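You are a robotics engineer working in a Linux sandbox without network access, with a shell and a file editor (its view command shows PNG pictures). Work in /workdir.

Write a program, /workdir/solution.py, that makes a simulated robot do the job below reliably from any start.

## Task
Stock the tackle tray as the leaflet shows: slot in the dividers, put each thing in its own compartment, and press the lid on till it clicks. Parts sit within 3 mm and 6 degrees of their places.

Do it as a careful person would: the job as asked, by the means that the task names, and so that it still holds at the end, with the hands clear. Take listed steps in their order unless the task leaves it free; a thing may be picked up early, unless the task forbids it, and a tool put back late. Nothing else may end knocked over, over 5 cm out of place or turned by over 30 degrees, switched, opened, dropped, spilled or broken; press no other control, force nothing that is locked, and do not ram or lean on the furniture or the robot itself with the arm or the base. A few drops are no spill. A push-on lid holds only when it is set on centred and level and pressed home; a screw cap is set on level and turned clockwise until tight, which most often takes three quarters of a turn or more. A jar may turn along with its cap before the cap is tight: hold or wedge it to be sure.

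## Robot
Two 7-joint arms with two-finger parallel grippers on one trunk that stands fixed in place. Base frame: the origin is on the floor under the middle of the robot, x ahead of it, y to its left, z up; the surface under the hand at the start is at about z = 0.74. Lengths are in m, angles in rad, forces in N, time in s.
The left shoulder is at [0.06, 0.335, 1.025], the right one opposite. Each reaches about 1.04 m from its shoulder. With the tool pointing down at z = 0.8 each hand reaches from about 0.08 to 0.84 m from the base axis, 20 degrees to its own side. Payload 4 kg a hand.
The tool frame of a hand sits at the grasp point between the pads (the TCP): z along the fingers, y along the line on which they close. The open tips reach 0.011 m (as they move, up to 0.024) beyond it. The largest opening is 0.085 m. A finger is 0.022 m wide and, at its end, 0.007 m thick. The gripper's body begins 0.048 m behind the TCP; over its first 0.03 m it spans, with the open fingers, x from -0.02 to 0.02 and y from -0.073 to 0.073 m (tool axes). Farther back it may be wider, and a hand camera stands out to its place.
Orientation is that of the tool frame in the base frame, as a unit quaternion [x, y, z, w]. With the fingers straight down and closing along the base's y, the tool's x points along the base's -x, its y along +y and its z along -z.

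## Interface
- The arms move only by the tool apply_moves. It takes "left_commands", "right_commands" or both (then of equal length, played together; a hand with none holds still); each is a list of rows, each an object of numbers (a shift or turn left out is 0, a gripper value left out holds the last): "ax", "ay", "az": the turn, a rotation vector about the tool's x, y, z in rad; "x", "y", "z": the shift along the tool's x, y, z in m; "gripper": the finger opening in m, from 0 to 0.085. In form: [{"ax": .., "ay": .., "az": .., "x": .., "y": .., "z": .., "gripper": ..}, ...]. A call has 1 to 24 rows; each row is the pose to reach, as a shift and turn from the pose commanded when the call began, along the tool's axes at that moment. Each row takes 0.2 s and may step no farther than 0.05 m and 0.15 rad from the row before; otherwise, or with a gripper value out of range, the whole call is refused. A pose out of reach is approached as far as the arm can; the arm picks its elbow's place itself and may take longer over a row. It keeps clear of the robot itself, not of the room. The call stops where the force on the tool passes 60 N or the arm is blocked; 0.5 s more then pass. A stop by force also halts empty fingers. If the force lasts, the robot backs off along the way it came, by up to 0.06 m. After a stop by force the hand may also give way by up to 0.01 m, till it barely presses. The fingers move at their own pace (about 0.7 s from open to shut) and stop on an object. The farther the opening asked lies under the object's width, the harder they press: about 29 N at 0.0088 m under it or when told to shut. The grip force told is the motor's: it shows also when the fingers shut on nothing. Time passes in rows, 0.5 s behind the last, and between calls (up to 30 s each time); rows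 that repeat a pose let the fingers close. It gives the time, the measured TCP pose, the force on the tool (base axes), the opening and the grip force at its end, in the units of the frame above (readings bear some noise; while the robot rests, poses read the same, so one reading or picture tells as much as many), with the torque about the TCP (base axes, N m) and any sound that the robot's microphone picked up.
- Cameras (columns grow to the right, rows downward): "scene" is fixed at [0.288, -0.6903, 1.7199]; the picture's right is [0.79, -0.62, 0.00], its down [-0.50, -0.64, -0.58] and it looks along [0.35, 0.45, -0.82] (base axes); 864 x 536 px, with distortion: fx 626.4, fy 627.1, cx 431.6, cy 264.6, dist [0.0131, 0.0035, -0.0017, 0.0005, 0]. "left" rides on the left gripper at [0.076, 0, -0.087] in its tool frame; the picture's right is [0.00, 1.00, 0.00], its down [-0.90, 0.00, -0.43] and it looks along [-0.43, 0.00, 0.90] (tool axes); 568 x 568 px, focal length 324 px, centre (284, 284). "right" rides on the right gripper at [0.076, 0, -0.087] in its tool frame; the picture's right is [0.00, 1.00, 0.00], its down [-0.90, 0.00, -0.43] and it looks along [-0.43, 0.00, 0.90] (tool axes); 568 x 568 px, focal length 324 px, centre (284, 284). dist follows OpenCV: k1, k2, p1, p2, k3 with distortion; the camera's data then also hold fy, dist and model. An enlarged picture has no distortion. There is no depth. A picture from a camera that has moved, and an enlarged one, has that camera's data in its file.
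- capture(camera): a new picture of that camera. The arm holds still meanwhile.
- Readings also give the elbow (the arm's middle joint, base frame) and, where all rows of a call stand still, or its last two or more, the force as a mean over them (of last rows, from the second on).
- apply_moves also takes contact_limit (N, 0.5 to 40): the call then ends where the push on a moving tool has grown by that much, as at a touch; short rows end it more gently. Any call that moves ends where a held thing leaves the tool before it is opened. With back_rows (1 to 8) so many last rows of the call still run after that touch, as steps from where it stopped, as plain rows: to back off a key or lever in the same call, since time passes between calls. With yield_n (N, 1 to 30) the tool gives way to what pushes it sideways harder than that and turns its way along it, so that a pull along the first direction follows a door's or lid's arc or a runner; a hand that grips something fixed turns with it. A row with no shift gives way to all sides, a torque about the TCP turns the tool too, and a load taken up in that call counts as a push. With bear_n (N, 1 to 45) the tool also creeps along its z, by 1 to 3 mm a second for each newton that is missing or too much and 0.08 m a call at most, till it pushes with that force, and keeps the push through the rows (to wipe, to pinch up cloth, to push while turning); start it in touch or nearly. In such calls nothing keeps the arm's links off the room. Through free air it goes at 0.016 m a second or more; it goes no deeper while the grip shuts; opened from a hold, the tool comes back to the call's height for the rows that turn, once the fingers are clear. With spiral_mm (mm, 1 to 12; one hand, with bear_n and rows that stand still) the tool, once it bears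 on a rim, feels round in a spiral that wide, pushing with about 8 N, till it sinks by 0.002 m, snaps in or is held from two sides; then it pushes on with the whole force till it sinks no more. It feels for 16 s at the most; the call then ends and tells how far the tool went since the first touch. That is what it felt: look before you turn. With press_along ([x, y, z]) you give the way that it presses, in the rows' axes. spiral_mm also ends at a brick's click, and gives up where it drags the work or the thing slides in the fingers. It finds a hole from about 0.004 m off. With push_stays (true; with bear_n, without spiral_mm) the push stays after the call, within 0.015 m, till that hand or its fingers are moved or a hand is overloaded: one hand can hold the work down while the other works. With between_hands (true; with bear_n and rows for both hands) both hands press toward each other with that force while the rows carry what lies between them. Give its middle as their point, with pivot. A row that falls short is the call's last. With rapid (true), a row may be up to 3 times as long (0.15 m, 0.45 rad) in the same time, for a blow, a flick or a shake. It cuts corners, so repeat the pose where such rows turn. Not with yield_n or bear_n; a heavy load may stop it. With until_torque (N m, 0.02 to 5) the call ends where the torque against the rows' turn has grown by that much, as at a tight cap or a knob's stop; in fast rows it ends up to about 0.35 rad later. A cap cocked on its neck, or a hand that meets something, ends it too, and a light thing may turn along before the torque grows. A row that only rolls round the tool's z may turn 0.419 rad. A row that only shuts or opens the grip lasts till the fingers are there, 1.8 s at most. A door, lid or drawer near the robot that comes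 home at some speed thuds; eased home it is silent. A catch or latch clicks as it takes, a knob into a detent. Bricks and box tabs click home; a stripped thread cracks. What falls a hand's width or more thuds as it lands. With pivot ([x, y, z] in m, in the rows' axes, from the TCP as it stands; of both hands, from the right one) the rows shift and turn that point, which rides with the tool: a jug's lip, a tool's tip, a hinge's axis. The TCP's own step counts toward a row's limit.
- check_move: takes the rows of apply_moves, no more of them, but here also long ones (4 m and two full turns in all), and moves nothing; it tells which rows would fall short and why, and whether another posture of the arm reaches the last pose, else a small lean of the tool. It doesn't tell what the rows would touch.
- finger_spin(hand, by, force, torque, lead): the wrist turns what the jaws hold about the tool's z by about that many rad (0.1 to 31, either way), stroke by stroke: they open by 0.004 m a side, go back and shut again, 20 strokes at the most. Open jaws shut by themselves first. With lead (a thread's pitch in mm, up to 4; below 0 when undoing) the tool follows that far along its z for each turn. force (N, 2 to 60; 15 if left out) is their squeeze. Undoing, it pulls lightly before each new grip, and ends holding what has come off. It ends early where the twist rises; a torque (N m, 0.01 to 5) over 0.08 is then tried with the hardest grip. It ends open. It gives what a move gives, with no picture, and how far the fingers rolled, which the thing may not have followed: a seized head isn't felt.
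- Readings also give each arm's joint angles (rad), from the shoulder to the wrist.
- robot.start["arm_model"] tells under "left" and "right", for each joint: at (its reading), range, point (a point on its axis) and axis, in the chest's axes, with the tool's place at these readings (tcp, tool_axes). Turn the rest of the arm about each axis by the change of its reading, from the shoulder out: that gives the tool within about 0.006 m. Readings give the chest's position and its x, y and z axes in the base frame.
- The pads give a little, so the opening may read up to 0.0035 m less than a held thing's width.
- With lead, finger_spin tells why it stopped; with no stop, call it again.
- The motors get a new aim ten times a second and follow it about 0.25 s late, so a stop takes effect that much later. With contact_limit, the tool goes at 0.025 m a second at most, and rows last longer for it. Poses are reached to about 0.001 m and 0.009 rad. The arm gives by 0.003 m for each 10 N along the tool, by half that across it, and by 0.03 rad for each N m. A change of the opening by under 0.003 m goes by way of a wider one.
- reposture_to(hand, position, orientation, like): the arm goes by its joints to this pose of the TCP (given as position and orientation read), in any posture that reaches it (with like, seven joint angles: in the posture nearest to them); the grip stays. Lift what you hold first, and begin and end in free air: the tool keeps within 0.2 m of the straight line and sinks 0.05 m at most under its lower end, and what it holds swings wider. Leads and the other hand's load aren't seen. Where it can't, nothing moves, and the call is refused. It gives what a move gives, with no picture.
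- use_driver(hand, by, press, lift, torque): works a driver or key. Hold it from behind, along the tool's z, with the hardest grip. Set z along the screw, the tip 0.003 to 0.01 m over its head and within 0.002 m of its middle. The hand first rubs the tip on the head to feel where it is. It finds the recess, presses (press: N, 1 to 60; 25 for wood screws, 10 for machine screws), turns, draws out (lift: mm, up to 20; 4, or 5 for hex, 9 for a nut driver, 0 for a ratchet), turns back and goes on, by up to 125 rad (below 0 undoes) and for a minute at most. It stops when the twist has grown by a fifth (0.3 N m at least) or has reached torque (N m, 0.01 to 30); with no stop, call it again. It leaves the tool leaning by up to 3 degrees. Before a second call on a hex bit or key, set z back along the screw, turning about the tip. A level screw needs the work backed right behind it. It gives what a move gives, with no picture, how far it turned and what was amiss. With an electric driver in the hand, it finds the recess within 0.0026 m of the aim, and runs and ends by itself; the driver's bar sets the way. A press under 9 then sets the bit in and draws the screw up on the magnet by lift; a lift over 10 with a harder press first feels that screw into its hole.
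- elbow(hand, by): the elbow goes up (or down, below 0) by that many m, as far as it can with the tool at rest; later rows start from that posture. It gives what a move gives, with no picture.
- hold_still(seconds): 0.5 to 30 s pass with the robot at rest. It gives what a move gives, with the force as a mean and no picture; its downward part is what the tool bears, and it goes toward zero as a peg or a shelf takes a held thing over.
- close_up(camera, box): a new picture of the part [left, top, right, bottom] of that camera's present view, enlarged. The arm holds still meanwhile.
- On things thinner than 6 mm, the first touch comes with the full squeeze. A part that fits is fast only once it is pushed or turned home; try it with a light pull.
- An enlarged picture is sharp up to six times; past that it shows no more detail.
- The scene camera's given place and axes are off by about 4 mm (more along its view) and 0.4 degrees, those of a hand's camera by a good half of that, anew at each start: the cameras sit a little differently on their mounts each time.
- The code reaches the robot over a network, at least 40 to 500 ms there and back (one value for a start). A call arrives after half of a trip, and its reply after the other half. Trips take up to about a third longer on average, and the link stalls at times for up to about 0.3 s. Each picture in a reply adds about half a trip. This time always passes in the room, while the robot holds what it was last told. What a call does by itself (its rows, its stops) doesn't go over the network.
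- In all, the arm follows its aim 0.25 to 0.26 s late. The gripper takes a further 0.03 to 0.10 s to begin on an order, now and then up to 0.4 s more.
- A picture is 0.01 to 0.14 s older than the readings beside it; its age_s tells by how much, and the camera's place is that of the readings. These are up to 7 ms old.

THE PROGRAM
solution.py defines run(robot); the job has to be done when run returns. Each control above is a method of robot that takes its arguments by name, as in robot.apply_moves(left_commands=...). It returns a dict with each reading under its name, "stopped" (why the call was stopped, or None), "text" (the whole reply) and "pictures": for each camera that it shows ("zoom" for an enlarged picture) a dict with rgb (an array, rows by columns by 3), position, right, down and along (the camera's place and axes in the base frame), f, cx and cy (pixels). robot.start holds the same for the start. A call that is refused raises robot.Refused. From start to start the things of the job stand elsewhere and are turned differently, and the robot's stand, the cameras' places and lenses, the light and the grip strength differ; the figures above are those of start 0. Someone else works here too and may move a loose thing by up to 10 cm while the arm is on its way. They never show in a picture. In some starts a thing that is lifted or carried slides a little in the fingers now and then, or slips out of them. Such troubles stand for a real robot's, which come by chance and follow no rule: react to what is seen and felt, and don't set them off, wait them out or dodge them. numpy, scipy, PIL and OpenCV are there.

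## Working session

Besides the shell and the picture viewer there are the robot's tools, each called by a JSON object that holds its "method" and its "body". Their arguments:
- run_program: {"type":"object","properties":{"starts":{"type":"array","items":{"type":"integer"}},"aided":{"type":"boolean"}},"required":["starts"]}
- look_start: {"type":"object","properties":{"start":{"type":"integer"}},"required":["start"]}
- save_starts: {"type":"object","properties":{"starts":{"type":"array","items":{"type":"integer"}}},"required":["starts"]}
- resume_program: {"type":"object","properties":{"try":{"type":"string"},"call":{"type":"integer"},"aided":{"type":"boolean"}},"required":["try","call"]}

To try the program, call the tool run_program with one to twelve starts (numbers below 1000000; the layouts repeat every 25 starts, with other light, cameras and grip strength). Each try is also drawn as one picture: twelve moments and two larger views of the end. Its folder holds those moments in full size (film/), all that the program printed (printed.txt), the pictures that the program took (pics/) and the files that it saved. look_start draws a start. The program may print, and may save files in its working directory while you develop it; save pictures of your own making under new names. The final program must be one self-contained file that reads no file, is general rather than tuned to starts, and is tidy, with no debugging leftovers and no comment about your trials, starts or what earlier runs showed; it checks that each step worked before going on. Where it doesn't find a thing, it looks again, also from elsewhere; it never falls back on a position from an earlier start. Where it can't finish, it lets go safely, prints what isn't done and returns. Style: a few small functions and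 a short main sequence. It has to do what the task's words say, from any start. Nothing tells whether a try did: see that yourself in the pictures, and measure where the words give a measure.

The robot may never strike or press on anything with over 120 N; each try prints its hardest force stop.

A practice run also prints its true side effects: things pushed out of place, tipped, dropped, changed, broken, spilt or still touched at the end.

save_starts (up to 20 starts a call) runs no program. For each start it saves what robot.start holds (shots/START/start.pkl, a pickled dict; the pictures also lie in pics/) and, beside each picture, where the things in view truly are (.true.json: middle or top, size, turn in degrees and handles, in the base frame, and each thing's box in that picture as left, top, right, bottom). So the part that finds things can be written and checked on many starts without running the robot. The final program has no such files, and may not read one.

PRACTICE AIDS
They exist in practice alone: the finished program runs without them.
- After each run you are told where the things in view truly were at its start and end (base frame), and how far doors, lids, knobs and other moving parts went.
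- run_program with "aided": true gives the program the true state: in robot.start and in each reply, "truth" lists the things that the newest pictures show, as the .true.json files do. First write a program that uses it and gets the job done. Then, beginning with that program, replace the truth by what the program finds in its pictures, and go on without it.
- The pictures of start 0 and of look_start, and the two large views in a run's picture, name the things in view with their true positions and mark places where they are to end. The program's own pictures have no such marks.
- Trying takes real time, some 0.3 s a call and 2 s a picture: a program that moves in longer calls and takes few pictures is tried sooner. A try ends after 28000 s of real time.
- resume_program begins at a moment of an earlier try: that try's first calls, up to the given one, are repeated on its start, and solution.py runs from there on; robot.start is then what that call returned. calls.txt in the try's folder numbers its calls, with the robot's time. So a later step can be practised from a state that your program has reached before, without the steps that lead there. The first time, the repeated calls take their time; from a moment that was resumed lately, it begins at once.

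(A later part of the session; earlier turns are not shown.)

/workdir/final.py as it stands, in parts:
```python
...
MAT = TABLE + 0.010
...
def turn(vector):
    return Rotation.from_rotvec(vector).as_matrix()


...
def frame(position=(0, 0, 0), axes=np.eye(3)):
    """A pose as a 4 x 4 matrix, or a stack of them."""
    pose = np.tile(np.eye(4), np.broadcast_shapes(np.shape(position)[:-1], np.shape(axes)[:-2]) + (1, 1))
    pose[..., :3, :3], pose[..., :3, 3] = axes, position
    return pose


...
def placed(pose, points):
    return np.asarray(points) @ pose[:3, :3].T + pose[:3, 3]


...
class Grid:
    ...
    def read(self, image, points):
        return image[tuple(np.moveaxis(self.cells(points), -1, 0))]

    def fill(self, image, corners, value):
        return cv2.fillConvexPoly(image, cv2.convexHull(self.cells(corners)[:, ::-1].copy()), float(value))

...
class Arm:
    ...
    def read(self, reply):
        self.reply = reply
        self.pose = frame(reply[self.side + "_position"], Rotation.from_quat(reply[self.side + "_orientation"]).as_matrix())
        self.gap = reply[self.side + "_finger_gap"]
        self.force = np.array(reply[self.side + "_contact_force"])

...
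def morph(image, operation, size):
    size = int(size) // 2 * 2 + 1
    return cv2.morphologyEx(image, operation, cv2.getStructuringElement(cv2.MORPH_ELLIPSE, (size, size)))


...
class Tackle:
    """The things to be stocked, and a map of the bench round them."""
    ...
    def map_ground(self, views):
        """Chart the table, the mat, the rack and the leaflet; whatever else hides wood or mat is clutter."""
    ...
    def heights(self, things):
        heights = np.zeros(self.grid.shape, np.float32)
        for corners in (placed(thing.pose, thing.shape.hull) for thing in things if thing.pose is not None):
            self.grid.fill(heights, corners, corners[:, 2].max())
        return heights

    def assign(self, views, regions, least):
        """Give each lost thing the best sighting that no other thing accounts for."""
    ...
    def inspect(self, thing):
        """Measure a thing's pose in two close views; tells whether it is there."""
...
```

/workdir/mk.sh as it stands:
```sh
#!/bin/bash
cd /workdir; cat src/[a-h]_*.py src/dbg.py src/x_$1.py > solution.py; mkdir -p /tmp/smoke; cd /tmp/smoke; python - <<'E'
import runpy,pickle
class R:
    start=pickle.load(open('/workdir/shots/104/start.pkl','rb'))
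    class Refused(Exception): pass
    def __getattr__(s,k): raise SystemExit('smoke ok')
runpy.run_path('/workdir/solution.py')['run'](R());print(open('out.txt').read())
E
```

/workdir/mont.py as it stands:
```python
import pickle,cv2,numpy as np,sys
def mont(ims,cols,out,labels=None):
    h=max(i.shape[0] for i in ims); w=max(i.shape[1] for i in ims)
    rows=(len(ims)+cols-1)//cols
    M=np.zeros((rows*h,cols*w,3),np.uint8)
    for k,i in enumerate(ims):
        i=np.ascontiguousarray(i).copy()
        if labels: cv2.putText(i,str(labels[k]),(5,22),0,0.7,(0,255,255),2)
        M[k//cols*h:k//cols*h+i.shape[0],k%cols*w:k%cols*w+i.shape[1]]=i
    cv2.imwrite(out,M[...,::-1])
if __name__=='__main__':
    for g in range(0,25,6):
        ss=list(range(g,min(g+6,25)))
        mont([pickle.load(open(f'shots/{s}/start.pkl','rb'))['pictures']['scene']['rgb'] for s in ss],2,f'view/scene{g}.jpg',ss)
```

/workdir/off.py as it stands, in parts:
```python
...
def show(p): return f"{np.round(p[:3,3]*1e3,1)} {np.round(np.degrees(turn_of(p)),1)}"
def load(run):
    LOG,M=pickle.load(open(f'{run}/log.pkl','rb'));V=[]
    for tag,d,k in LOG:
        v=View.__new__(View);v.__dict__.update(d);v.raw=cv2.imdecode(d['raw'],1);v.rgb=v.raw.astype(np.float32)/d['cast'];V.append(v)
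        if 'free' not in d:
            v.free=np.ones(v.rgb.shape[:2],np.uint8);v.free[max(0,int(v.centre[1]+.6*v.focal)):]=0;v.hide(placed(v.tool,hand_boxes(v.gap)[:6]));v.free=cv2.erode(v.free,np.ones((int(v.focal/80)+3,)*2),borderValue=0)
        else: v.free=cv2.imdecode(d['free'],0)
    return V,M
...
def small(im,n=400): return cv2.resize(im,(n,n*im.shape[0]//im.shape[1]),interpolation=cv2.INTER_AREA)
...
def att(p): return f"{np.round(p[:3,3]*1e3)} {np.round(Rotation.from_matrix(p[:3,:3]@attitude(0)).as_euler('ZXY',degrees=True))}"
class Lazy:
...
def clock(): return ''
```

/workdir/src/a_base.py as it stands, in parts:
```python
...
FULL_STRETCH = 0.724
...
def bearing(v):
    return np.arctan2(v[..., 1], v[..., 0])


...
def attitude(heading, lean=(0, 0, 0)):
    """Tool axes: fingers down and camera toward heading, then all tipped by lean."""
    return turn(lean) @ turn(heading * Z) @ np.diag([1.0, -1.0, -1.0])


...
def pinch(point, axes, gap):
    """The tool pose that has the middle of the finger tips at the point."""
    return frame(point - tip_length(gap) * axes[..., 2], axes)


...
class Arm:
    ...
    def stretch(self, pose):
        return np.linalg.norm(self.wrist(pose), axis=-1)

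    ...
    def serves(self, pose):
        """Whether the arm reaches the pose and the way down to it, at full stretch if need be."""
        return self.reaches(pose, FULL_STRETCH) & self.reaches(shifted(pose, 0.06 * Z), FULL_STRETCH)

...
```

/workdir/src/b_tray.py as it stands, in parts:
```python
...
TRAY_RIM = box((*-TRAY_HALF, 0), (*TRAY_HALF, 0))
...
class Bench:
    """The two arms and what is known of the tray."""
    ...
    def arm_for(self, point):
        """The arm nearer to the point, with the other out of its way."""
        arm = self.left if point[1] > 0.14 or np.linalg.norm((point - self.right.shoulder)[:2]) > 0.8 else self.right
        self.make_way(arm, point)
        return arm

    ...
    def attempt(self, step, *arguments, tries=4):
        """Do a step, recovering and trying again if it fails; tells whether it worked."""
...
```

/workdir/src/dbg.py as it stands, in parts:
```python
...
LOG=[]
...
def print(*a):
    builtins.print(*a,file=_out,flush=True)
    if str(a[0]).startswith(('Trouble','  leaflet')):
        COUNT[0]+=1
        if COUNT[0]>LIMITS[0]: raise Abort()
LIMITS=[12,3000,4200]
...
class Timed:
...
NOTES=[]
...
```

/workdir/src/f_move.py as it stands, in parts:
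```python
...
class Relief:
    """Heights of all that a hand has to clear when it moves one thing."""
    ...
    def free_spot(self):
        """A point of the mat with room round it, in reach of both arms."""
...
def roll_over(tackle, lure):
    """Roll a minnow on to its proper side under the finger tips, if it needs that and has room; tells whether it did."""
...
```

```bash
cd /workdir && grep -n "class Tackle" -A110 src/*.py | cut -d- -f2- | cut -c1-200; cat src/dbg.py | head -80; sed -n 386,399p src/f_move.py
```

```text
src/e_find.py:93:class Tackle:
94-    """The things to be stocked, and a map of the bench round them."""
95-
96-    def __init__(self, bench):
97-        self.bench, self.things, self.mistaken = bench, leaflet(), []
98-        self.origin = bench.tray[:3, 3] * [1, 1, 0]
99-        self.grid = Grid(self.origin + 0.1 * Y, np.array([0.36, 0.56]))
100-        self.mat, self.wood = np.zeros((2, *self.grid.shape), np.uint8)     # where they were seen bare
101-        self.ground = self.clutter = None
102-
103-    def chart(self):
104-        """Look the bench over, if that has not been done yet."""
105-        if self.ground is None:
106-            self.survey(BESIDE_TRAY, tray_too=False)
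107-
108-    def survey(self, spots, least=0.4, tray_too=True):
109-        """Look at spots of the bench for the things whose whereabouts are unknown."""
110-        views = []
111-        for x, y in spots:
112-            arm, point = self.bench.left if y > 0.02 else self.bench.right, self.origin + (x, y, MAT)
113-            self.bench.make_way(arm, point)
114-            arm.face(point, 0.32, slant=-0.2)
115-            views.append(arm.snap())
116-        self.map_ground(views)
117-        extent = morph(self.mat, cv2.MORPH_DILATE, 100) | morph(self.wood, cv2.MORPH_DILATE, 50)
118-        tray = self.grid.fill(np.zeros_like(extent), placed(self.bench.tray, 1.15 * TRAY_RIM), 1)
119-        self.assign(views, [extent > tray] + [tray > 0] * tray_too, least)
120-        self.clutter[morph(self.heights(self.things), cv2.MORPH_DILATE, 25) > 0] = 0
121-
122-    def seek(self, thing):
123-        """Look for a thing round where it was last, then all over the bench."""
124-        last, thing.pose = thing.pose, None
125-        thing.searches += 1
126-        if last is not None:
127-            self.mistaken.append((thing.shape, last))
128-            self.survey([last[:2, 3] - self.origin[:2]], least=0.55)
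129-        if thing.pose is None:
130-            for other in self.things:     # it may have pushed them aside
131-                if other.pose is not None and not self.bench.in_tray(other.pose):
132-                    other.pose = None
133-            self.survey(CHANCE.normal(BESIDE_TRAY + ELSEWHERE, 0.02))
134-
135-    def map_ground(self, views):
136-        """Chart the table, the mat, the rack and the leaflet; whatever else hides wood or mat is clutter."""
137-        grid = self.grid
138-        for view, (paint, bare, z) in itertools.product(views, (("mat", self.mat, MAT), ("wood", self.wood, TABLE))):
139-            seen = (sample(bare_map(view, paint), view.project(grid.points(z))) > 0.5) & view.shows(grid.points(z))
140-            bare |= morph(seen.astype(np.uint8), cv2.MORPH_OPEN, 15)
141-        points, pieces = grid.points(TABLE), ndimage.label(self.mat)[0]
142-        self.ground = grid.fill(np.float32(points[..., 2]), points[pieces == np.bincount(pieces[pieces > 0]).argmax()], MAT)
143-        self.clutter = morph(1 - np.where(self.ground > (TABLE + MAT) / 2, self.mat, self.wood), cv2.MORPH_OPEN, 7)
144-        self.ground = morph(self.ground, cv2.MORPH_DILATE, 5)
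145-        for pose in self.bench.rack:
146-            grid.fill(self.ground, placed(pose, HOLDER), MAT + 0.012)
147-        large = points[morph(self.clutter, cv2.MORPH_OPEN, 70) > 0] - self.origin
148-        behind = large[(large[:, 0] > 0.125) & (large[:, 0] < 0.26) & (abs(large[:, 1] - 0.22) < 0.12)]
149-        foot_x = behind[:, 0].min(initial=0.26)
150-        left_y = behind[behind[:, 0] < foot_x + 0.05, 1].max(initial=0.1) + 0.005
151-        for step in range(8):     # the leaflet leans back
152-            grid.fill(self.ground, self.origin + box((foot_x + 0.012 * step, -0.3, 0), (0.36, left_y, 0)), RIM + 0.033 * step)
153-        print('  leaflet',foot_x,left_y,[v.n for v in views])
154-
155-    def heights(self, things):
156-        heights = np.zeros(self.grid.shape, np.float32)
157-        for corners in (placed(thing.pose, thing.shape.hull) for thing in things if thing.pose is not None):
158-            self.grid.fill(heights, corners, corners[:, 2].max())
159-        return heights
160-
161-    def assign(self, views, regions, least):
162-        """Give each lost thing the best sighting that no other thing accounts for."""
163-        leads = [(self.merit(thing, *sighting), sighting[0], thing)
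164-                 for thing, view, region in itertools.product(self.things, views, regions) if thing.pose is None
165-                 for sighting in sightings(view, self.grid, region, thing.shape, thing.colour)]
166-        for merit, pose, thing in sorted(leads, key=lambda lead: -lead[0]):
167-            if merit > least and thing.pose is None and not any(other.covers(pose[:3, 3]) for other in self.things):
168-                thing.pose = pose
169-                print('  sighted',thing.name,round(merit,2),show(pose))
170-
171-    def merit(self, thing, pose, agreement, contrast):
172-        """How much a sighting counts. A large thing goes before a small one that fits a part of it."""
173-        refuted = sum(shape is thing.shape and apart(pose, old)[0] < 0.02 for shape, old in self.mistaken)
174-        contrast = 0.3 if self.bench.in_tray(pose) else contrast
175-        return agreement + 0.4 * (contrast - 0.5) + 4 * (thing.shape.width - 0.025) - 0.08 * refuted
176-
177-    def ground_under(self, thing):
178-        """The lowest and the highest ground on which the thing may be lying."""
179-        if self.bench.in_tray(thing.pose):
180-            return FLOOR, FLOOR
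181-        points = np.r_[thing.shape.hull, skin(thing.shape.hull, 50)[:, :3]]
182-        heights = self.grid.read(self.ground, placed(thing.pose, points + 0.006 * unit(points)))
183-        return min(heights.min(), MAT), min(heights.max(), MAT + 0.012)
184-
185-    def close_views(self, pose, size, slant):
186-        """Two enlarged views of a place from opposite sides; in the tray, they look along the lanes."""
187-        point, views = pose[:3, 3], []
188-        arm = self.bench.arm_for(point)
189-        twists = np.array([1.57, -1.57]) - bearing(point - arm.shoulder) if self.bench.in_tray(pose) else np.array([1.9, -1.9])
190-        for twist in sorted(twists, key=lambda twist: -twist * arm.roll(arm.aim)):
191-            arm.face(point, 0.19, twist, slant)
192-            views.append(arm.snap(point, size))
193-        return views
194-
195-    def inspect(self, thing):
196-        """Measure a thing's pose in two close views; tells whether it is there."""
197-        point, inside = thing.pose[:3, 3], self.bench.in_tray(thing.pose)
198-        views = self.close_views(thing.pose, np.ptp(thing.shape.hull, axis=0).max() + 0.08, -0.27 if inside else -0.35)
199-        pose, agreement = search_lying(views, thing.shape, thing.colour, point, self.ground_under(thing))
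200-        if agreement.mean() < 0.75 and thing.colour != "lead":       # it may have come to rest on top of something
201-            perched = search_lying(views, thing.shape, thing.colour, point, (MAT, RIM))
202-            if perched[1].mean() > agreement.mean() + 0.1:
203-                pose, agreement = perched
# ---- debug
import pickle, time
LOG=[]
def keep(tag,v,**k):
    d=dict(v.__dict__);d['rgb']=d['grey']=None;d['free']=cv2.imencode('.png',v.free)[1];d['raw']=cv2.imencode('.png',v.raw)[1];LOG.append((tag,d,k))
_vi=View.__init__
def _init(self,picture,arm):
    _vi(self,picture,arm);self.raw=picture['rgb'];self.tool=arm.pose;self.gap=arm.gap;self.other=(arm.other.pose,arm.other.gap);self.cast=arm.cast.copy();self.side=arm.side;self.n=len(LOG);self.t=arm.reply['t'];keep('v',self)
View.__init__=_init
np.set_printoptions(suppress=True,linewidth=200,precision=2)
def show(p): return f"{np.round(p[:3,3]*1e3,1)} {np.round(np.degrees(turn_of(p)),2)}"
def extra(arm): return [l[:150] for l in arm.reply['text'].split('\n') if not l.startswith(('left_','right_','t:','chest')) and 'joints allow' not in l and 'as was asked' not in l]
import builtins
_out=open('out.txt','w')
COUNT=[0]
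class Abort(Exception): pass
def print(*a):
    builtins.print(*a,file=_out,flush=True)
    if str(a[0]).startswith(('Trouble','  leaflet')):
        COUNT[0]+=1
        if COUNT[0]>LIMITS[0]: raise Abort()
LIMITS=[12,3000,4200]
T0=time.time();SPENT={}
def clock(): return f"wall {time.time()-T0:.0f} cpu {time.process_time():.0f} "+' '.join(f'{k[:5]} {n}/{s:.0f}' for k,(n,s) in SPENT.items())
class Timed:
    def __init__(s,robot): s.robot=robot;s.start=robot.start;s.Refused=robot.Refused
    def __getattr__(s,k):
        def f(**kw):
            t=time.time();r=getattr(s.robot,k)(**kw);n,x=SPENT.get(k,(0,0));SPENT[k]=(n+1,x+time.time()-t)
            if 'heard' in r['text']: print('  HEARD',[l for l in r['text'].split('\n') if 'heard' in l],r.get('t'))
            if r.get('t',0)>LIMITS[1] or time.time()-T0>LIMITS[2]: raise Abort()
            return r
        return f
NOTES=[]
def note(tag,name,views,pose): NOTES.append((tag,name,[v.n for v in views],pose))
def tilt(p): return np.degrees(np.arccos(np.clip(p[2,2],-1,1)))
def att(p): return f"{np.round(p[:3,3]*1e3)} {np.round(Rotation.from_matrix(p[:3,:3]@attitude(0)).as_euler('ZXY',degrees=True))}"
    else:
        drag(tackle, thing, host)


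def stow(tackle, thing, patience):
    """Work on one thing until it is in its place or had better wait for more room."""
    thing.waits = False
    for spent in range(10):
        if thing.done or thing.waits or thing.searches > 6:
            return
        print(thing.name,patience,spent,'t',round(max(tackle.bench.left.reply['t'],tackle.bench.right.reply['t'])),clock())
        tackle.bench.attempt(advance, tackle, thing, patience - 2 * spent, tries=1)
```

```bash
cd /workdir && cat off.py; sed -n 1,40p tv.py; grep -n "class Bench" -A60 src/*.py | cut -d- -f2- | cut -c1-180
```

```text
import glob,sys,os
def load_src(*names):
    return ''.join(open(f'/workdir/src/{n}.py').read() for n in names)
exec(''.join(open(f).read() for f in sorted(glob.glob('/workdir/src/[a-h]_*.py'))))
import pickle,time
from mont import mont
np.set_printoptions(suppress=True,linewidth=200,precision=2)
def show(p): return f"{np.round(p[:3,3]*1e3,1)} {np.round(np.degrees(turn_of(p)),1)}"
def load(run):
    LOG,M=pickle.load(open(f'{run}/log.pkl','rb'));V=[]
    for tag,d,k in LOG:
        v=View.__new__(View);v.__dict__.update(d);v.raw=cv2.imdecode(d['raw'],1);v.rgb=v.raw.astype(np.float32)/d['cast'];V.append(v)
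        if 'free' not in d:
            v.free=np.ones(v.rgb.shape[:2],np.uint8);v.free[max(0,int(v.centre[1]+.6*v.focal)):]=0;v.hide(placed(v.tool,hand_boxes(v.gap)[:6]));v.free=cv2.erode(v.free,np.ones((int(v.focal/80)+3,)*2),borderValue=0)
        else: v.free=cv2.imdecode(d['free'],0)
    return V,M
def u8(a): return np.ascontiguousarray(np.clip(a,0,255).astype(np.uint8))
def gam(v): return u8(255*(np.clip(v.rgb,0,255)/255)**.7)
def dots(im,px,c=(0,255,255),r=1):
    for p in px: cv2.circle(im,tuple(np.round(np.clip(p,-99,9999)*16).astype(int).tolist()),int(r*16),c,-1,cv2.LINE_AA,4)
def cont(im,m,c=(0,255,255)): cv2.drawContours(im,cv2.findContours((m>0).astype(np.uint8),cv2.RETR_LIST,1)[0],-1,c,1)
def small(im,n=400): return cv2.resize(im,(n,n*im.shape[0]//im.shape[1]),interpolation=cv2.INTER_AREA)
def kind(name):
    sh={'minnow':MINNOW,'crankbait':CRANKBAIT,'bobber':BOBBER,'sinker':SINKER}[name.split()[1]]
    return sh,{'round':'red','bell':'lead'}.get(name.split()[0],name.split()[0])
def draw(v,sh,p,n=200,zoom=True):
    im=gam(v);dots(im,v.project(placed(p,outline(v,p,sh.hull,60 if v.focal>400 else 16)[0])),r=v.focal/1000)
    for paint,S,w in sh.patches:
        if w>1.5 and v.focal>400:
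            vis=(S[:,3:]@p[:3,:3].T)@(v.pose[:3,3]-p[:3,3])>0;dots(im,v.project(placed(p,S[vis,:3]))[::2],(255,0,255),1)
    if zoom:
        h=int((np.ptp(sh.hull,axis=0).max()/2+.012)*v.focal/np.linalg.norm(v.pose[:3,3]-p[:3,3]))
        im=cv2.getRectSubPix(im,(2*h,2*h),tuple(np.clip(v.project(p[:3,3]),0,567).tolist()))
    return small(im,n)
def tilt(p): return np.degrees(np.arccos(np.clip(p[2,2],-1,1)))
TH={t.name:t for t in leaflet()+[Thing('fallen divider',PLATE,'orange',0,(0,0))]}
def note(*a):pass
def att(p): return f"{np.round(p[:3,3]*1e3)} {np.round(Rotation.from_matrix(p[:3,:3]@attitude(0)).as_euler('ZXY',degrees=True))}"
class Lazy:
    def __init__(s,run):
        run=glob.glob(f'/workdir/runs/{run}*')[0] if '/' not in run else run
        s.LOG,s.N=pickle.load(open(f'{run}/log.pkl','rb'))
    def __getitem__(s,k):
        d=s.LOG[k][1];v=View.__new__(View);v.__dict__.update(d);v.raw=cv2.imdecode(d['raw'],1);v.rgb=v.raw.astype(np.float32)/d['cast'];v.free=cv2.imdecode(d['free'],0);v.grey=v.rgb.mean(2);return v
    def note(s,k): return next((n for n in s.N if k in n[2]),None)
def clock(): return ''
# views of a tidy run, rebuilt from its pics
from off import *
import off,json
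class Run:
    def __init__(s,run):
        s.dir=glob.glob(f'/workdir/runs/{run}*')[0]
        s.files={int(os.path.basename(f).split('_')[0]):f for f in glob.glob(s.dir+'/pics/*.png') if '/000_' not in f}
        s.keys=sorted(s.files);s.arms={}
        p=off.__dict__.get('print');off.print=lambda *a:None
        for side,ks in (('right',s.keys[1:5]),('left',s.keys[5:9])):
            class A: mount=np.zeros(6);cast=np.ones(3,np.float32);gap=.085
            class O: pose=frame((0,0,5));gap=.085
            A.side=side;A.other=O;s.arms[side]=A
            if side=='right': s.tray=spot_tray(s.view(s.keys[0],side))
            t=calibrate(A,[s.view(k,side) for k in ks],s.tray,LEVEL)
            if side=='right': s.tray=t
        off.print=p or print
    def view(s,k,side='right'):
        d=json.load(open(s.files[k][:-3]+'json'));d['rgb']=cv2.imread(s.files[k])[...,::-1].copy();A=s.arms[side]
        cam=frame(d['position'],np.array([d['right'],d['down'],d['along']]).T)
        A.pose=cam@np.linalg.inv(frame(CAMERA,np.array([[0,1,0],[-.9,0,-.43],[-.43,0,.9]]).T))
        v=View(d,A);v.raw=d['rgb'];v.n=k;v.side=side;return v
    def info(s,k):
        d=json.load(open(s.files[k][:-3]+'json'));p=np.array(d['position']);R=np.array([d['right'],d['down'],d['along']]).T
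        r=R@[(284-d['cx'])/d['f'],(284-d['cy'])/d['f'],1];return os.path.basename(s.files[k])[:-4],np.round(1e3*(p+r*(.76-p[2])/r[2]))[:2].astype(int).tolist(),int(p[2]*1e3),int(d['f'])
if __name__=='__main__':
    R=Run(sys.argv[1]);print(show(R.tray))
    print('; '.join(' '.join(map(str,R.info(k))) for k in R.keys if int(sys.argv[2])<=k<=int(sys.argv[3])))
src/b_tray.py:96:class Bench:
97-    """The two arms and what is known of the tray."""
98-
99-    def __init__(self, robot):
100-        self.left, self.right = Arm(robot, "left"), Arm(robot, "right")
101-        self.left.other, self.right.other = self.right, self.left
102-        self.tray, self.rack, self.upset, self.mishaps = None, [], False, 0
103-
104-    def calibrate(self):
105-        self.withdraw()
106-        tray = find_tray(self.right)
107-        self.tray = calibrate(self.right, circle_tray(self.right, tray), tray, LEVEL)
108-        self.right.park()
109-        calibrate(self.left, circle_tray(self.left, self.tray), self.tray, LEVEL)
110-
111-    def watch(self, arm):
112-        """Hold the arm's camera on the tray from its own side, out of the other arm's way."""
113-        side = np.sign(arm.shoulder[1])
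114-        point = np.round(self.tray[:3, 3] + 0.06 * side * Y, 2)
115-        arm.face(point, 0.42, side * np.pi / 2 - bearing(point - arm.shoulder), -0.95)
116-
117-    def make_way(self, arm, point):
118-        """Take the other arm out of the way of work at the point."""
119-        if np.sign(arm.other.shoulder[1]) * (point[1] - self.tray[1, 3]) > TRAY_HALF[1]:
120-            arm.other.park()
121-        else:
122-            self.watch(arm.other)
123-
124-    def arm_for(self, point):
125-        """The arm nearer to the point, with the other out of its way."""
126-        arm = self.left if point[1] > 0.14 or np.linalg.norm((point - self.right.shoulder)[:2]) > 0.8 else self.right
127-        self.make_way(arm, point)
128-        return arm
129-
130-    def refit_tray(self, *views, leeway=LEVEL):
131-        """The mean of the tray's poses in those views that show it."""
132-        trays = [tray for view in views if (tray := fit_tray(view, self.tray, leeway)) is not None]
133-        if not trays:
134-            raise Trouble("the tray is not where it was")
135-        return nudged(self.tray, np.mean([between(self.tray, tray) for tray in trays], axis=0))
136-
137-    def two_views(self, arm, point, size):
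138-        """Enlarged views of a point over the tray from both hands, made to agree on where the tray is."""
139-        self.watch(arm.other)
140-        tray = fit_tray(arm.snap(), self.tray)
141-        views = [arm.snap(point, size), arm.other.snap(point, max(size, 0.15))]
142-        self.tray = self.refit_tray(views[1]) if tray is None else tray
143-        views[1].pose = self.tray @ np.linalg.inv(self.refit_tray(views[1], leeway=ASKEW)) @ views[1].pose
144-        return views
145-
146-    def recover(self):
147-        """After a mishap: empty the hands and look where the tray is."""
148-        self.withdraw()
149-        if self.tray is not None:
150-            self.tray = find_tray(self.right)
151-            self.right.face(self.tray[:3, 3], 0.25, slant=-0.2)
152-            self.tray = self.refit_tray(self.right.snap())
153-
154-    def attempt(self, step, *arguments, tries=4):
155-        """Do a step, recovering and trying again if it fails; tells whether it worked."""
156-        for _ in range(tries):
```

```bash
cd /workdir && cat > t53.py <<'E'
from off import *
import off
L=Lazy('054');V=[L[k] for k in range(9,15)]
B=Bench.__new__(Bench);B.tray=frame((.6398,-.0795,.79));B.rack=[]
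T=Tackle(B);T.map_ground(V)
extent = morph(T.mat, cv2.MORPH_DILATE, 100) | morph(T.wood, cv2.MORPH_DILATE, 50)
tray = T.grid.fill(np.zeros_like(extent), placed(B.tray, 1.15 * TRAY_RIM), 1)
T.assign(V,[extent>tray],.4);T.clutter[morph(T.heights(T.things), cv2.MORPH_DILATE, 25) > 0] = 0
t=T.things[0];t.pose=L.N[-1][3];print(show(t.pose))
ims=[]
def pic():
    r=Relief(T,t);im=np.dstack([(abs(r.roomy-MAT)<.001)*200]*3).astype(np.uint8);im[T.heights([t])>0]=(0,0,255);ims.append(im);return r
pic()
P=[o.pose for o in T.things]
for o in T.things[1:]: o.pose=B.tray@o.place
r=pic();print(r.free_spot())
cv2.imwrite('view/a.jpg',small(np.vstack(ims),700))
pickle.dump((P,T.ground,T.clutter),open('t53.pkl','wb'))
E
time python t53.py | tail -3
```

```text
  sighted first sinker 0.81 [496.4 169.5 758.3] [ 1.4  6.5 55. ]
[545.3 140.5 760. ] [88.7 88.9 55.2]
[0.49 0.13 0.75]
real	0m44.961s
user	1m7.989s
sys	0m0.979s
```

View /workdir/view/a.jpg

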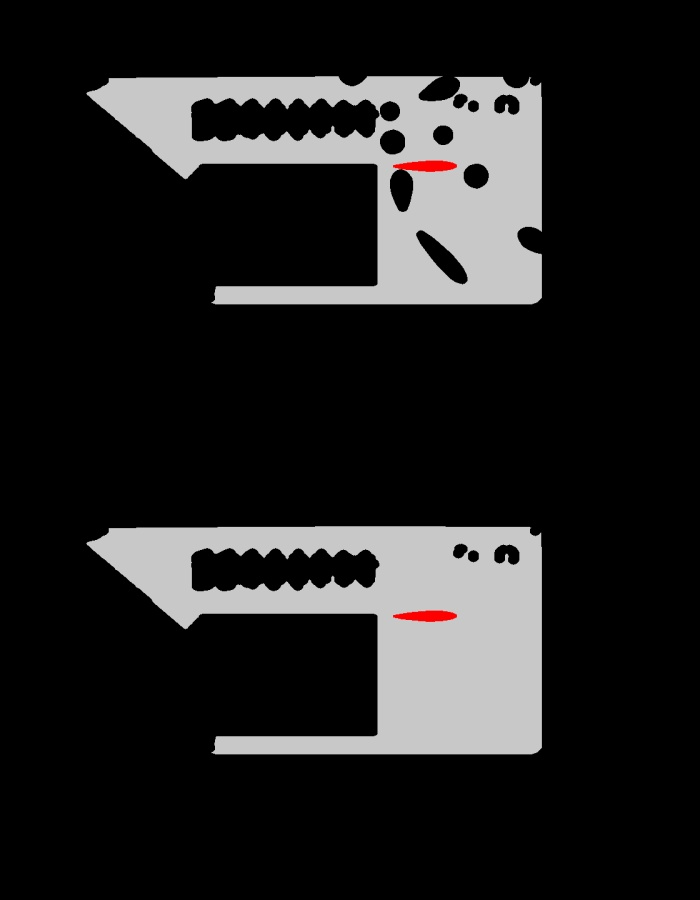

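```bash
cd /workdir && cat > src/x_roll.py <<'E'
LIMITS[:]=[6,3200,400]
def _run(robot):
    b=Bench(robot);b.attempt(b.calibrate);T=Tackle(b);b.attempt(T.chart);t=T.things[1]
    def roll(): return np.degrees(np.arctan2(t.pose[2,1],t.pose[2,2]))
    def to(target):
        keep=t.pose;t.pose=t.pose@frame(axes=turn(-np.radians(target)*X));ok=roll_over(T,t);t.pose=keep
        if ok: T.inspect(t)
        print('ROLLED',ok,'target',target,'now',roll())
    T.inspect(t);print('ROLL',roll())
    for target in (0,0,-110,0,110,0,57,0,-57,0): to(target)
    b.attempt(b.withdraw)
def run(robot):
  try: _run(Timed(robot))
  except Abort: print('ABORT')
  except Exception:
    import traceback;print(traceback.format_exc())
  finally: print('END',clock());pickle.dump((LOG,NOTES),open('log.pkl','wb'))
E
./mk.sh roll
```

```text
smoke ok
```

{"method": "run_program", "body": {"starts": [307]}}

```text
start 307: the program ran to its end; ended at 144 s after 47 calls; force stops 0; side effects: none; picture: runs/055_start307/film.png
truly, at the start (base frame, m): divider middle [0.47, 0.046, 0.767], turned 0.0 degrees; divider middle [0.47, 0.01, 0.767], turned 0.0 degrees; divider middle [0.47, -0.026, 0.767], turned 0.0 degrees; divider middle [0.47, -0.062, 0.767], turned 0.0 degrees; divider middle [0.47, -0.098, 0.767], turned 0.0 degrees; divider middle [0.47, -0.134, 0.767], turned 0.0 degrees; divider middle [0.47, -0.17, 0.767], turned 0.0 degrees; divider middle [0.47, -0.206, 0.767], turned 0.0 degrees; blue minnow lure middle [0.481, 0.366, 0.748], turned 122.0 degrees; pink minnow lure middle [0.695, 0.167, 0.758], turned -136.0 degrees; red crankbait middle [0.664, 0.316, 0.759], turned 57.0 degrees; yellow crankbait middle [0.425, 0.169, 0.759], turned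 -70.0 degrees; green crankbait middle [0.58, 0.102, 0.759], turned 2.0 degrees; round bobber middle [0.562, 0.222, 0.766], turned -47.0 degrees; round bobber middle [0.506, 0.085, 0.766], turned -24.0 degrees; bell sinker middle [0.458, 0.081, 0.762], turned -56.0 degrees
truly, at the end (base frame, m): divider middle [0.47, 0.046, 0.767], turned 0.0 degrees; divider middle [0.47, 0.01, 0.767], turned 0.0 degrees; divider middle [0.47, -0.026, 0.767], turned 0.0 degrees; divider middle [0.47, -0.062, 0.767], turned 0.0 degrees; divider middle [0.47, -0.098, 0.767], turned 0.0 degrees; divider middle [0.47, -0.134, 0.767], turned 0.0 degrees; divider middle [0.47, -0.17, 0.767], turned 0.0 degrees; divider middle [0.47, -0.206, 0.767], turned 0.0 degrees; blue minnow lure middle [0.481, 0.366, 0.748], turned 122.0 degrees; pink minnow lure middle [0.695, 0.167, 0.758], turned -136.0 degrees; red crankbait middle [0.664, 0.316, 0.759], turned 57.0 degrees; yellow crankbait middle [0.425, 0.169, 0.759], turned -70.0 degrees; green crankbait middle [0.58, 0.102, 0.759], turned 2.0 degrees; round bobber middle [0.562, 0.222, 0.766], turned -47.0 degrees; round bobber middle [0.506, 0.085, 0.766], turned -24.0 degrees; bell sinker middle [0.458, 0.081, 0.762], turned -56.0 degrees
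```

```bash
cd /workdir && tail -15 runs/055_start307/out.txt | cut -c1-200; grep -n "def serves" -A12 src/*.py | cut -c1-200; grep -n "def pinch" -A8 src/*.py| cut -c1-200; grep -n "def shifted" -A6 src/*.py; grep -n "    def read" -A8 src/*.py;  grep -n "    def roll" -A8 src/*.py; grep -n "def attitude(" -A6 src/*.py
cat > t54.py <<'E'
from off import *
import off
L=Lazy('055');P,G,C=pickle.load(open('t53.pkl','rb'))
class R:
    start=pickle.load(open('/workdir/shots/104/start.pkl','rb'))
B=Bench(R());B.tray=frame((.6398,-.0795,.79));B.make_way=lambda *a:None
T=Tackle(B);T.ground,T.clutter=G,C
for o,p in zip(T.things,P): o.pose=p
T.things[0].pose=None
lure=T.things[1];lure.pose=L.N[-1][3];print(lure.name,show(lure.pose))
radius, angle = lure.shape.width / 2, np.clip(np.arctan2(lure.pose[2, 1], lure.pose[2, 2]), -2, 2)
way, relief = radius * np.cross(Z, angle * lure.axis), Relief(T, lure)
bed = placed(lure.pose, lure.shape.hull) + np.linspace(0, 1.5, 4)[:, None, None] * way
print(radius,angle,way,np.linalg.norm(lure.axis),np.unique(relief.grid.read(relief.roomy, bed)),MAT)
off.press_and_draw=lambda arm,p,g,s:print('PD',arm.side,att(p),g,s)
print(roll_over(T,lure))
E
python t54.py
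```

```text
  sighted blue minnow 0.85 [479.  366.9 750.7] [ 97.55 -53.86 -38.84]
  sighted first sinker 0.77 [456.7  85.3 751.2] [-12.16   7.21 113.7 ]
  inspect left [15, 16] [692.4 166.  759.4] [ 0.28  1.92 44.31] tilt 2 moved [4.71 2.6  0.17] [0.98 0.99 0.92 1.08]
ROLL 0.9625735719362298
ROLLED False target 0 now 0.9625735719362298
ROLLED False target 0 now 0.9625735719362298
ROLLED False target -110 now 0.9625735719362298
ROLLED False target 0 now 0.9625735719362298
ROLLED False target 110 now 0.9625735719362298
ROLLED False target 0 now 0.9625735719362298
ROLLED False target 57 now 0.9625735719362298
ROLLED False target 0 now 0.9625735719362298
ROLLED False target -57 now 0.9625735719362298
ROLLED False target 0 now 0.9625735719362298
END wall 211 cpu 49 apply 30/130 captu 7/12 close 10/23
src/a_base.py:377:    def serves(self, pose):
src/a_base.py-378-        """Whether the arm reaches the pose and the way down to it, at full stretch if need be."""
src/a_base.py-379-        return self.reaches(pose, FULL_STRETCH) & self.reaches(shifted(pose, 0.06 * Z), FULL_STRETCH)
src/a_base.py-380-
src/a_base.py-381-    def eased(self, pose):
src/a_base.py-382-        """The pose, leaning outward as far as reach demands."""
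src/a_base.py-383-        leans = np.outer(np.arange(0, 1, 0.02), unit(np.cross(pose[:3, 3] - self.shoulder, Z)))
src/a_base.py-384-        poses = frame(pose[:3, 3], turn(leans) @ pose[:3, :3])
src/a_base.py-385-        return poses[(self.stretch(poses) < STRETCH[1]).argmax()]
src/a_base.py-386-
src/a_base.py-387-    def path(self, goals, pace):
src/a_base.py-388-        """Poses, a row apart, that lead through the goals without winding the wrist past its stop."""
src/a_base.py-389-        roll = self.reply[self.side + "_joint angles"][6] * (0.5 if self.side == "right" else -0.5)
src/a_base.py:129:def pinch(point, axes, gap):
src/a_base.py-130-    """The tool pose that has the middle of the finger tips at the point."""
src/a_base.py-131-    return frame(point - tip_length(gap) * axes[..., 2], axes)
src/a_base.py-132-
src/a_base.py-133-
src/a_base.py-134-def low_corner(axes):
src/a_base.py-135-    """From the middle of a finger's tip to its lowest point."""
src/a_base.py-136-    return -0.011 * np.clip(8 * axes[..., 2:, 0], -1, 1) * axes[..., 0]
src/a_base.py-137-
src/a_base.py:81:def shifted(pose, by):
src/a_base.py-82-    return frame(by) @ pose
src/a_base.py-83-
src/a_base.py-84-
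src/a_base.py-85-def nudged(pose, step):
src/a_base.py-86-    """The pose shifted by step[:3] and turned by step[3:], along its own axes."""
src/a_base.py-87-    return pose @ frame(step[:3], turn(step[3:]))
src/a_base.py:214:    def read(self, image, points):
src/a_base.py-215-        return image[tuple(np.moveaxis(self.cells(points), -1, 0))]
src/a_base.py-216-
src/a_base.py-217-    def fill(self, image, corners, value):
src/a_base.py-218-        return cv2.fillConvexPoly(image, cv2.convexHull(self.cells(corners)[:, ::-1].copy()), float(value))
src/a_base.py-219-
src/a_base.py-220-    def picture(self, view, z):
src/a_base.py-221-        """The view as seen from straight above, true for height z, and where it is valid."""
src/a_base.py-222-        points = self.points(z)
--
src/a_base.py:352:    def read(self, reply):
src/a_base.py-353-        self.reply = reply
src/a_base.py-354-        self.pose = frame(reply[self.side + "_position"], Rotation.from_quat(reply[self.side + "_orientation"]).as_matrix())
src/a_base.py-355-        self.gap = reply[self.side + "_finger_gap"]
src/a_base.py-356-        self.force = np.array(reply[self.side + "_contact_force"])
src/a_base.py-357-
src/a_base.py-358-    def wrist(self, pose):
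src/a_base.py-359-        """The wrist's place, from the shoulder."""
src/a_base.py-360-        return pose[..., :3, 3] - WRIST * pose[..., :3, 2] - self.shoulder
src/a_base.py:362:    def roll(self, pose):
src/a_base.py-363-        """About how far the wrist is rolled: the tool's heading, counted from straight out."""
src/a_base.py-364-        heading = np.arctan2(pose[..., 1, 0] + pose[..., 0, 1], pose[..., 0, 0] - pose[..., 1, 1])
src/a_base.py-365-        return wrap(heading - bearing(self.wrist(pose)))
src/a_base.py-366-
src/a_base.py-367-    def angles(self, pose, roll=0.0):
src/a_base.py-368-        """Heading and lean of a tool pose, the heading unwound so that the wrist is rolled by about roll."""
src/a_base.py-369-        return np.r_[bearing(self.wrist(pose)) + roll + wrap(self.roll(pose) - roll), swing(-Z, pose[:3, 2])]
src/a_base.py-370-
--
src/x_roll.py:4:    def roll(): return np.degrees(np.arctan2(t.pose[2,1],t.pose[2,2]))
src/x_roll.py-5-    def to(target):
src/x_roll.py-6-        keep=t.pose;t.pose=t.pose@frame(axes=turn(-np.radians(target)*X));ok=roll_over(T,t);t.pose=keep
src/x_roll.py-7-        if ok: T.inspect(t)
src/x_roll.py-8-        print('ROLLED',ok,'target',target,'now',roll())
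src/x_roll.py-9-    T.inspect(t);print('ROLL',roll())
src/x_roll.py-10-    for target in (0,0,-110,0,110,0,57,0,-57,0): to(target)
src/x_roll.py-11-    b.attempt(b.withdraw)
src/x_roll.py-12-def run(robot):
src/a_base.py:115:def attitude(heading, lean=(0, 0, 0)):
src/a_base.py-116-    """Tool axes: fingers down and camera toward heading, then all tipped by lean."""
src/a_base.py-117-    return turn(lean) @ turn(heading * Z) @ np.diag([1.0, -1.0, -1.0])
src/a_base.py-118-
src/a_base.py-119-
src/a_base.py-120-def box(low, high):
src/a_base.py-121-    return np.array(list(itertools.product(*zip(low, high))), float)
pink minnow [692.4 166.  759.4] [ 0.3  1.9 44.3]
0.0095 0.0168000781229697 [-0.  0.  0.] 1.0000000000000002 [0.75] 0.75
False
```

```bash
cd /workdir && cat >> t54.py <<'E'
keep=lure.pose
for target in (-110,110,57,-57):
    lure.pose=keep@frame(axes=turn(-np.radians(target)*X))
    radius, angle = lure.shape.width / 2, np.clip(np.arctan2(lure.pose[2, 1], lure.pose[2, 2]), -2, 2)
    way, relief = radius * np.cross(Z, angle * lure.axis), Relief(T, lure)
    bed = placed(lure.pose, lure.shape.hull) + np.linspace(0, 1.5, 4)[:, None, None] * way
    print(target,angle,way*1e3,np.unique(relief.grid.read(relief.roomy, bed))*1e3,roll_over(T,lure))
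    arm, gap = B.arm_for(lure.grip), 0.012
    axes = np.array([attitude(bearing(side * way)) for side in (1, -1)])
    poses = pinch(placed(lure.pose, 0.007 * X) + radius * Z - way / 2, axes, gap)
    print(arm.side,arm.serves(poses),arm.stretch(poses),FULL_STRETCH,poses[:,:3,3])
E
python t54.py; grep -n "def reaches" -B6 -A5 src/a_base.py; grep leaflet runs/055_start307/out.txt; grep sighted runs/055_start307/out.txt
```

```text
pink minnow [692.4 166.  759.4] [ 0.3  1.9 44.3]
0.0095 0.0168000781229697 [-0.  0.  0.] 1.0000000000000002 [0.75] 0.75
False
PD left [704. 164. 793.] [-46.   0.   0.] 0.012 [(array([-0.03,  0.03,  0.  ]), 0)]
-110 1.936662255316732 [-12.85  13.16   0.  ] [750.] True
left [False  True] [0.67 0.67] 0.724 [[0.7  0.16 0.79]
 [0.7  0.16 0.79]]
PD left [691. 177. 793.] [-46.   0.   0.] 0.012 [(array([ 0.03, -0.03,  0.  ]), 0)]
110 -1.9030620990707927 [ 12.63 -12.93   0.  ] [750.] True
left [ True  True] [0.66 0.66] 0.724 [[0.69 0.18 0.79]
 [0.69 0.18 0.79]]
PD left [694. 174. 793.] [-46.   0.   0.] 0.012 [(array([ 0.01, -0.01,  0.  ]), 0)]
57 -0.9780375955137981 [ 6.49 -6.64  0.  ] [750.] True
left [ True  True] [0.66 0.66] 0.724 [[0.69 0.17 0.79]
 [0.69 0.17 0.79]]
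PD left [701. 167. 793.] [-46.   0.   0.] 0.012 [(array([-0.01,  0.01,  0.  ]), 0)]
-57 1.0116377517597375 [-6.71  6.87  0.  ] [750.] True
left [False  True] [0.67 0.67] 0.724 [[0.7  0.17 0.79]
 [0.7  0.17 0.79]]
368-        """Heading and lean of a tool pose, the heading unwound so that the wrist is rolled by about roll."""
369-        return np.r_[bearing(self.wrist(pose)) + roll + wrap(self.roll(pose) - roll), swing(-Z, pose[:3, 2])]
370-
371-    def stretch(self, pose):
372-        return np.linalg.norm(self.wrist(pose), axis=-1)
373-
374:    def reaches(self, pose, most=STRETCH[1]):
375-        return (STRETCH[0] < self.stretch(pose)) & (self.stretch(pose) < most) & (abs(self.roll(pose)) < 2.6)
376-
377-    def serves(self, pose):
378-        """Whether the arm reaches the pose and the way down to it, at full stretch if need be."""
379-        return self.reaches(pose, FULL_STRETCH) & self.reaches(shifted(pose, 0.06 * Z), FULL_STRETCH)
  leaflet 0.15400000000000003 0.203 [9, 10, 11, 12, 13, 14]
  sighted first bobber 1.21 [561.7 221.7 762.9] [ -3.     2.74 -71.11]
  sighted second bobber 1.17 [506.7  89.8 755.4] [ -1.44  -2.55 126.35]
  sighted swivel pot 1.1 [396.9 287.5 755.1] [ -3.   -20.09   4.96]
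  sighted yellow crankbait 1.06 [423.3 165.6 753.9] [  4.57   9.62 110.88]
  sighted green crankbait 1.05 [581.5 101.2 756.9] [  -4.93   -0.96 -176.2 ]
  sighted split shot pot 1.02 [396.   26.6 755.3] [ -9.76 -21.82  27.97]
  sighted pink minnow 0.92 [687.7 163.4 759.2] [-61.58 -34.89  23.29]
  sighted red crankbait 0.92 [666.5 318.1 756.2] [  -1.      3.3  -121.27]
  sighted second sinker 0.87 [500.  170.3 752.5] [79.   96.53 60.03]
  sighted blue minnow 0.85 [479.  366.9 750.7] [ 97.55 -53.86 -38.84]
  sighted first sinker 0.77 [456.7  85.3 751.2] [-12.16   7.21 113.7 ]
```

```bash
cd /workdir && cat > t55.py <<'E'
from off import *
import off,re
L=Lazy('055');V=[L[k] for k in range(9,15)]
class R:
    start=pickle.load(open('/workdir/shots/104/start.pkl','rb'))
B=Bench(R());B.tray=frame((.6398,-.0795,.79));B.make_way=lambda *a:None
T=Tackle(B);T.map_ground(V)
for l in open('runs/055_start307/out.txt'):
    m=re.match(r'  sighted (.*?) [\d.]+ \[(.*)\] \[(.*)\]',l)
    if m:
        next(t for t in T.things if t.name==m[1]).pose=frame(np.array(m[2].split(),float)/1e3,turn(np.radians(np.array(m[3].split(),float))))
T.clutter[morph(T.heights(T.things), cv2.MORPH_DILATE, 25) > 0] = 0
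lure=T.things[1];keep=L.N[-1][3]
off.press_and_draw=lambda arm,p,g,s:print('PD',arm.side,att(p),g,s)
for target in (-110,110,57,-57):
    lure.pose=keep@frame(axes=turn(-np.radians(target)*X));print(roll_over(T,lure))
r=Relief(T,lure);im=np.dstack([(abs(r.roomy-MAT)<.001)*200]*3).astype(np.uint8);im[T.heights([lure])>0]=(0,0,255)
cv2.imwrite('view/a.jpg',small(im,700))
E
python t55.py; grep -n "def roll_over" -A14 solution.py; tail -12 runs/055_start307/calls.txt | cut -c1-200; grep calibrated runs/055_start307/out.txt; grep -n "MAT *[=,]" src/a_base.py | head
```

```text
  leaflet 0.15400000000000003 0.20299999999999996 [9, 10, 11, 12, 13, 14]
False
False
False
False
1803:def roll_over(tackle, lure):
1804-    """Roll a minnow on to its proper side under the finger tips, if it needs that and has room; tells whether it did."""
1805-    radius, angle = lure.shape.width / 2, np.clip(np.arctan2(lure.pose[2, 1], lure.pose[2, 2]), -2, 2)
1806-    way, relief = radius * np.cross(Z, angle * lure.axis), Relief(tackle, lure)
1807-    bed = placed(lure.pose, lure.shape.hull) + np.linspace(0, 1.5, 4)[:, None, None] * way
1808-    if abs(angle) < 0.7 or (abs(relief.grid.read(relief.roomy, bed) - MAT) > 0.001).any():
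1809-        return False
1810-    arm, gap = tackle.bench.arm_for(lure.grip), 0.012
1811-    axes = np.array([attitude(bearing(side * way)) for side in (1, -1)])
1812-    poses = pinch(placed(lure.pose, 0.007 * X) + radius * Z - way / 2, axes, gap)
1813-    poses = poses[arm.serves(poses) & arm.serves(shifted(poses, 2 * way))]
1814-    if len(poses):
1815-        press_and_draw(arm, poses[abs(arm.roll(poses)).argmin()], gap, [(2 * way, 0)])
1816-    return len(poses) > 0
1817-
36 86.9 s capture
37 89.1 s apply_moves
38 89.3 s capture
39 91.5 s apply_moves
40 91.7 s capture
41 125.9 s apply_moves
42 126.1 s close_up
43 131.8 s apply_moves
44 133.7 s apply_moves
45 133.9 s close_up
46 140.5 s apply_moves
47 143.6 s apply_moves
  calibrated 677 0.08570470288799246 [639.9 -80.2 790. ] [0.   0.   0.07] wall 46 cpu 1 apply 10/34 captu 1/2 close 4/9
  calibrated 709 0.16816112101559974 [639.8 -79.7 790. ] [0.   0.   0.13] wall 76 cpu 1 apply 16/56 captu 1/2 close 8/18
25:MAT = TABLE + 0.010
```

View /workdir/view/a.jpg

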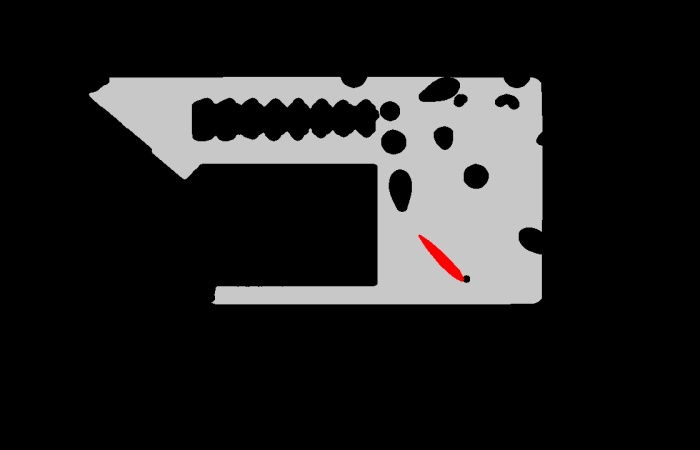

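```bash
cd /workdir && sed -i 's/(abs(relief.grid.read(relief.roomy, bed) - MAT) > 0.001).any():/(abs(relief.grid.read(relief.roomy, bed) - MAT) > 0.001).mean() > 0.1:/' src/f_move.py && python t55.py && cat > src/x_roll.py <<'E'
LIMITS[:]=[6,3200,330]
def _run(robot):
    b=Bench(robot);b.attempt(b.calibrate);T=Tackle(b);t=T.things[1]
    T.ground=np.full(T.grid.shape,MAT,np.float32);T.clutter=np.zeros(T.grid.shape,np.uint8)
    t.pose=frame((.6924,.166,.7594),turn(np.radians([.3,1.9,44.3])))
    def roll(): return np.degrees(np.arctan2(t.pose[2,1],t.pose[2,2]))
    def to(target):
        keep=t.pose;t.pose=t.pose@frame(axes=turn(-np.radians(target)*X));ok=roll_over(T,t);t.pose=keep
        if ok: T.inspect(t)
        print('ROLLED',ok,'target',target,'now',roll())
    for target in (110,0,-110,0,0,57,0): to(target)
def run(robot):
  try: _run(Timed(robot))
  except Abort: print('ABORT')
  except Exception:
    import traceback;print(traceback.format_exc())
  finally: print('END',clock());pickle.dump((LOG,NOTES),open('log.pkl','wb'))
E
./mk.sh roll
```

```text
  leaflet 0.15400000000000003 0.20299999999999996 [9, 10, 11, 12, 13, 14]
PD left [704. 164. 793.] [-46.   0.   0.] 0.012 [(array([-0.03,  0.03,  0.  ]), 0)]
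True
PD left [691. 177. 793.] [-46.   0.   0.] 0.012 [(array([ 0.03, -0.03,  0.  ]), 0)]
True
PD left [694. 174. 793.] [-46.   0.   0.] 0.012 [(array([ 0.01, -0.01,  0.  ]), 0)]
True
PD left [701. 167. 793.] [-46.   0.   0.] 0.012 [(array([-0.01,  0.01,  0.  ]), 0)]
True
smoke ok
```

{"method": "run_program", "body": {"starts": [307]}}

```text
start 307: the program ran to its end; ended at 98 s after 38 calls; force stops 0; side effects: none; picture: runs/056_start307/film.png
truly, at the start (base frame, m): divider middle [0.47, 0.046, 0.767], turned 0.0 degrees; divider middle [0.47, 0.01, 0.767], turned 0.0 degrees; divider middle [0.47, -0.026, 0.767], turned 0.0 degrees; divider middle [0.47, -0.062, 0.767], turned 0.0 degrees; divider middle [0.47, -0.098, 0.767], turned 0.0 degrees; divider middle [0.47, -0.134, 0.767], turned 0.0 degrees; divider middle [0.47, -0.17, 0.767], turned 0.0 degrees; divider middle [0.47, -0.206, 0.767], turned 0.0 degrees; blue minnow lure middle [0.481, 0.366, 0.748], turned 122.0 degrees; pink minnow lure middle [0.695, 0.167, 0.758], turned -136.0 degrees; red crankbait middle [0.664, 0.316, 0.759], turned 57.0 degrees; yellow crankbait middle [0.425, 0.169, 0.759], turned -70.0 degrees; green crankbait middle [0.58, 0.102, 0.759], turned 2.0 degrees; round bobber middle [0.562, 0.222, 0.766], turned -47.0 degrees; round bobber middle [0.506, 0.085, 0.766], turned -24.0 degrees; bell sinker middle [0.458, 0.081, 0.762], turned -56.0 degrees
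truly, at the end (base frame, m): divider middle [0.47, 0.046, 0.767], turned 0.0 degrees; divider middle [0.47, 0.01, 0.767], turned 0.0 degrees; divider middle [0.47, -0.026, 0.767], turned 0.0 degrees; divider middle [0.47, -0.062, 0.767], turned 0.0 degrees; divider middle [0.47, -0.098, 0.767], turned 0.0 degrees; divider middle [0.47, -0.134, 0.767], turned 0.0 degrees; divider middle [0.47, -0.17, 0.767], turned 0.0 degrees; divider middle [0.47, -0.206, 0.767], turned 0.0 degrees; blue minnow lure middle [0.481, 0.366, 0.748], turned 122.0 degrees; pink minnow lure middle [0.707, 0.154, 0.758], turned -135.0 degrees; red crankbait middle [0.664, 0.316, 0.759], turned 57.0 degrees; yellow crankbait middle [0.425, 0.169, 0.759], turned -70.0 degrees; green crankbait middle [0.58, 0.102, 0.759], turned 2.0 degrees; round bobber middle [0.562, 0.222, 0.766], turned -47.0 degrees; round bobber middle [0.506, 0.085, 0.766], turned -24.0 degrees; bell sinker middle [0.458, 0.081, 0.762], turned -56.0 degrees
```

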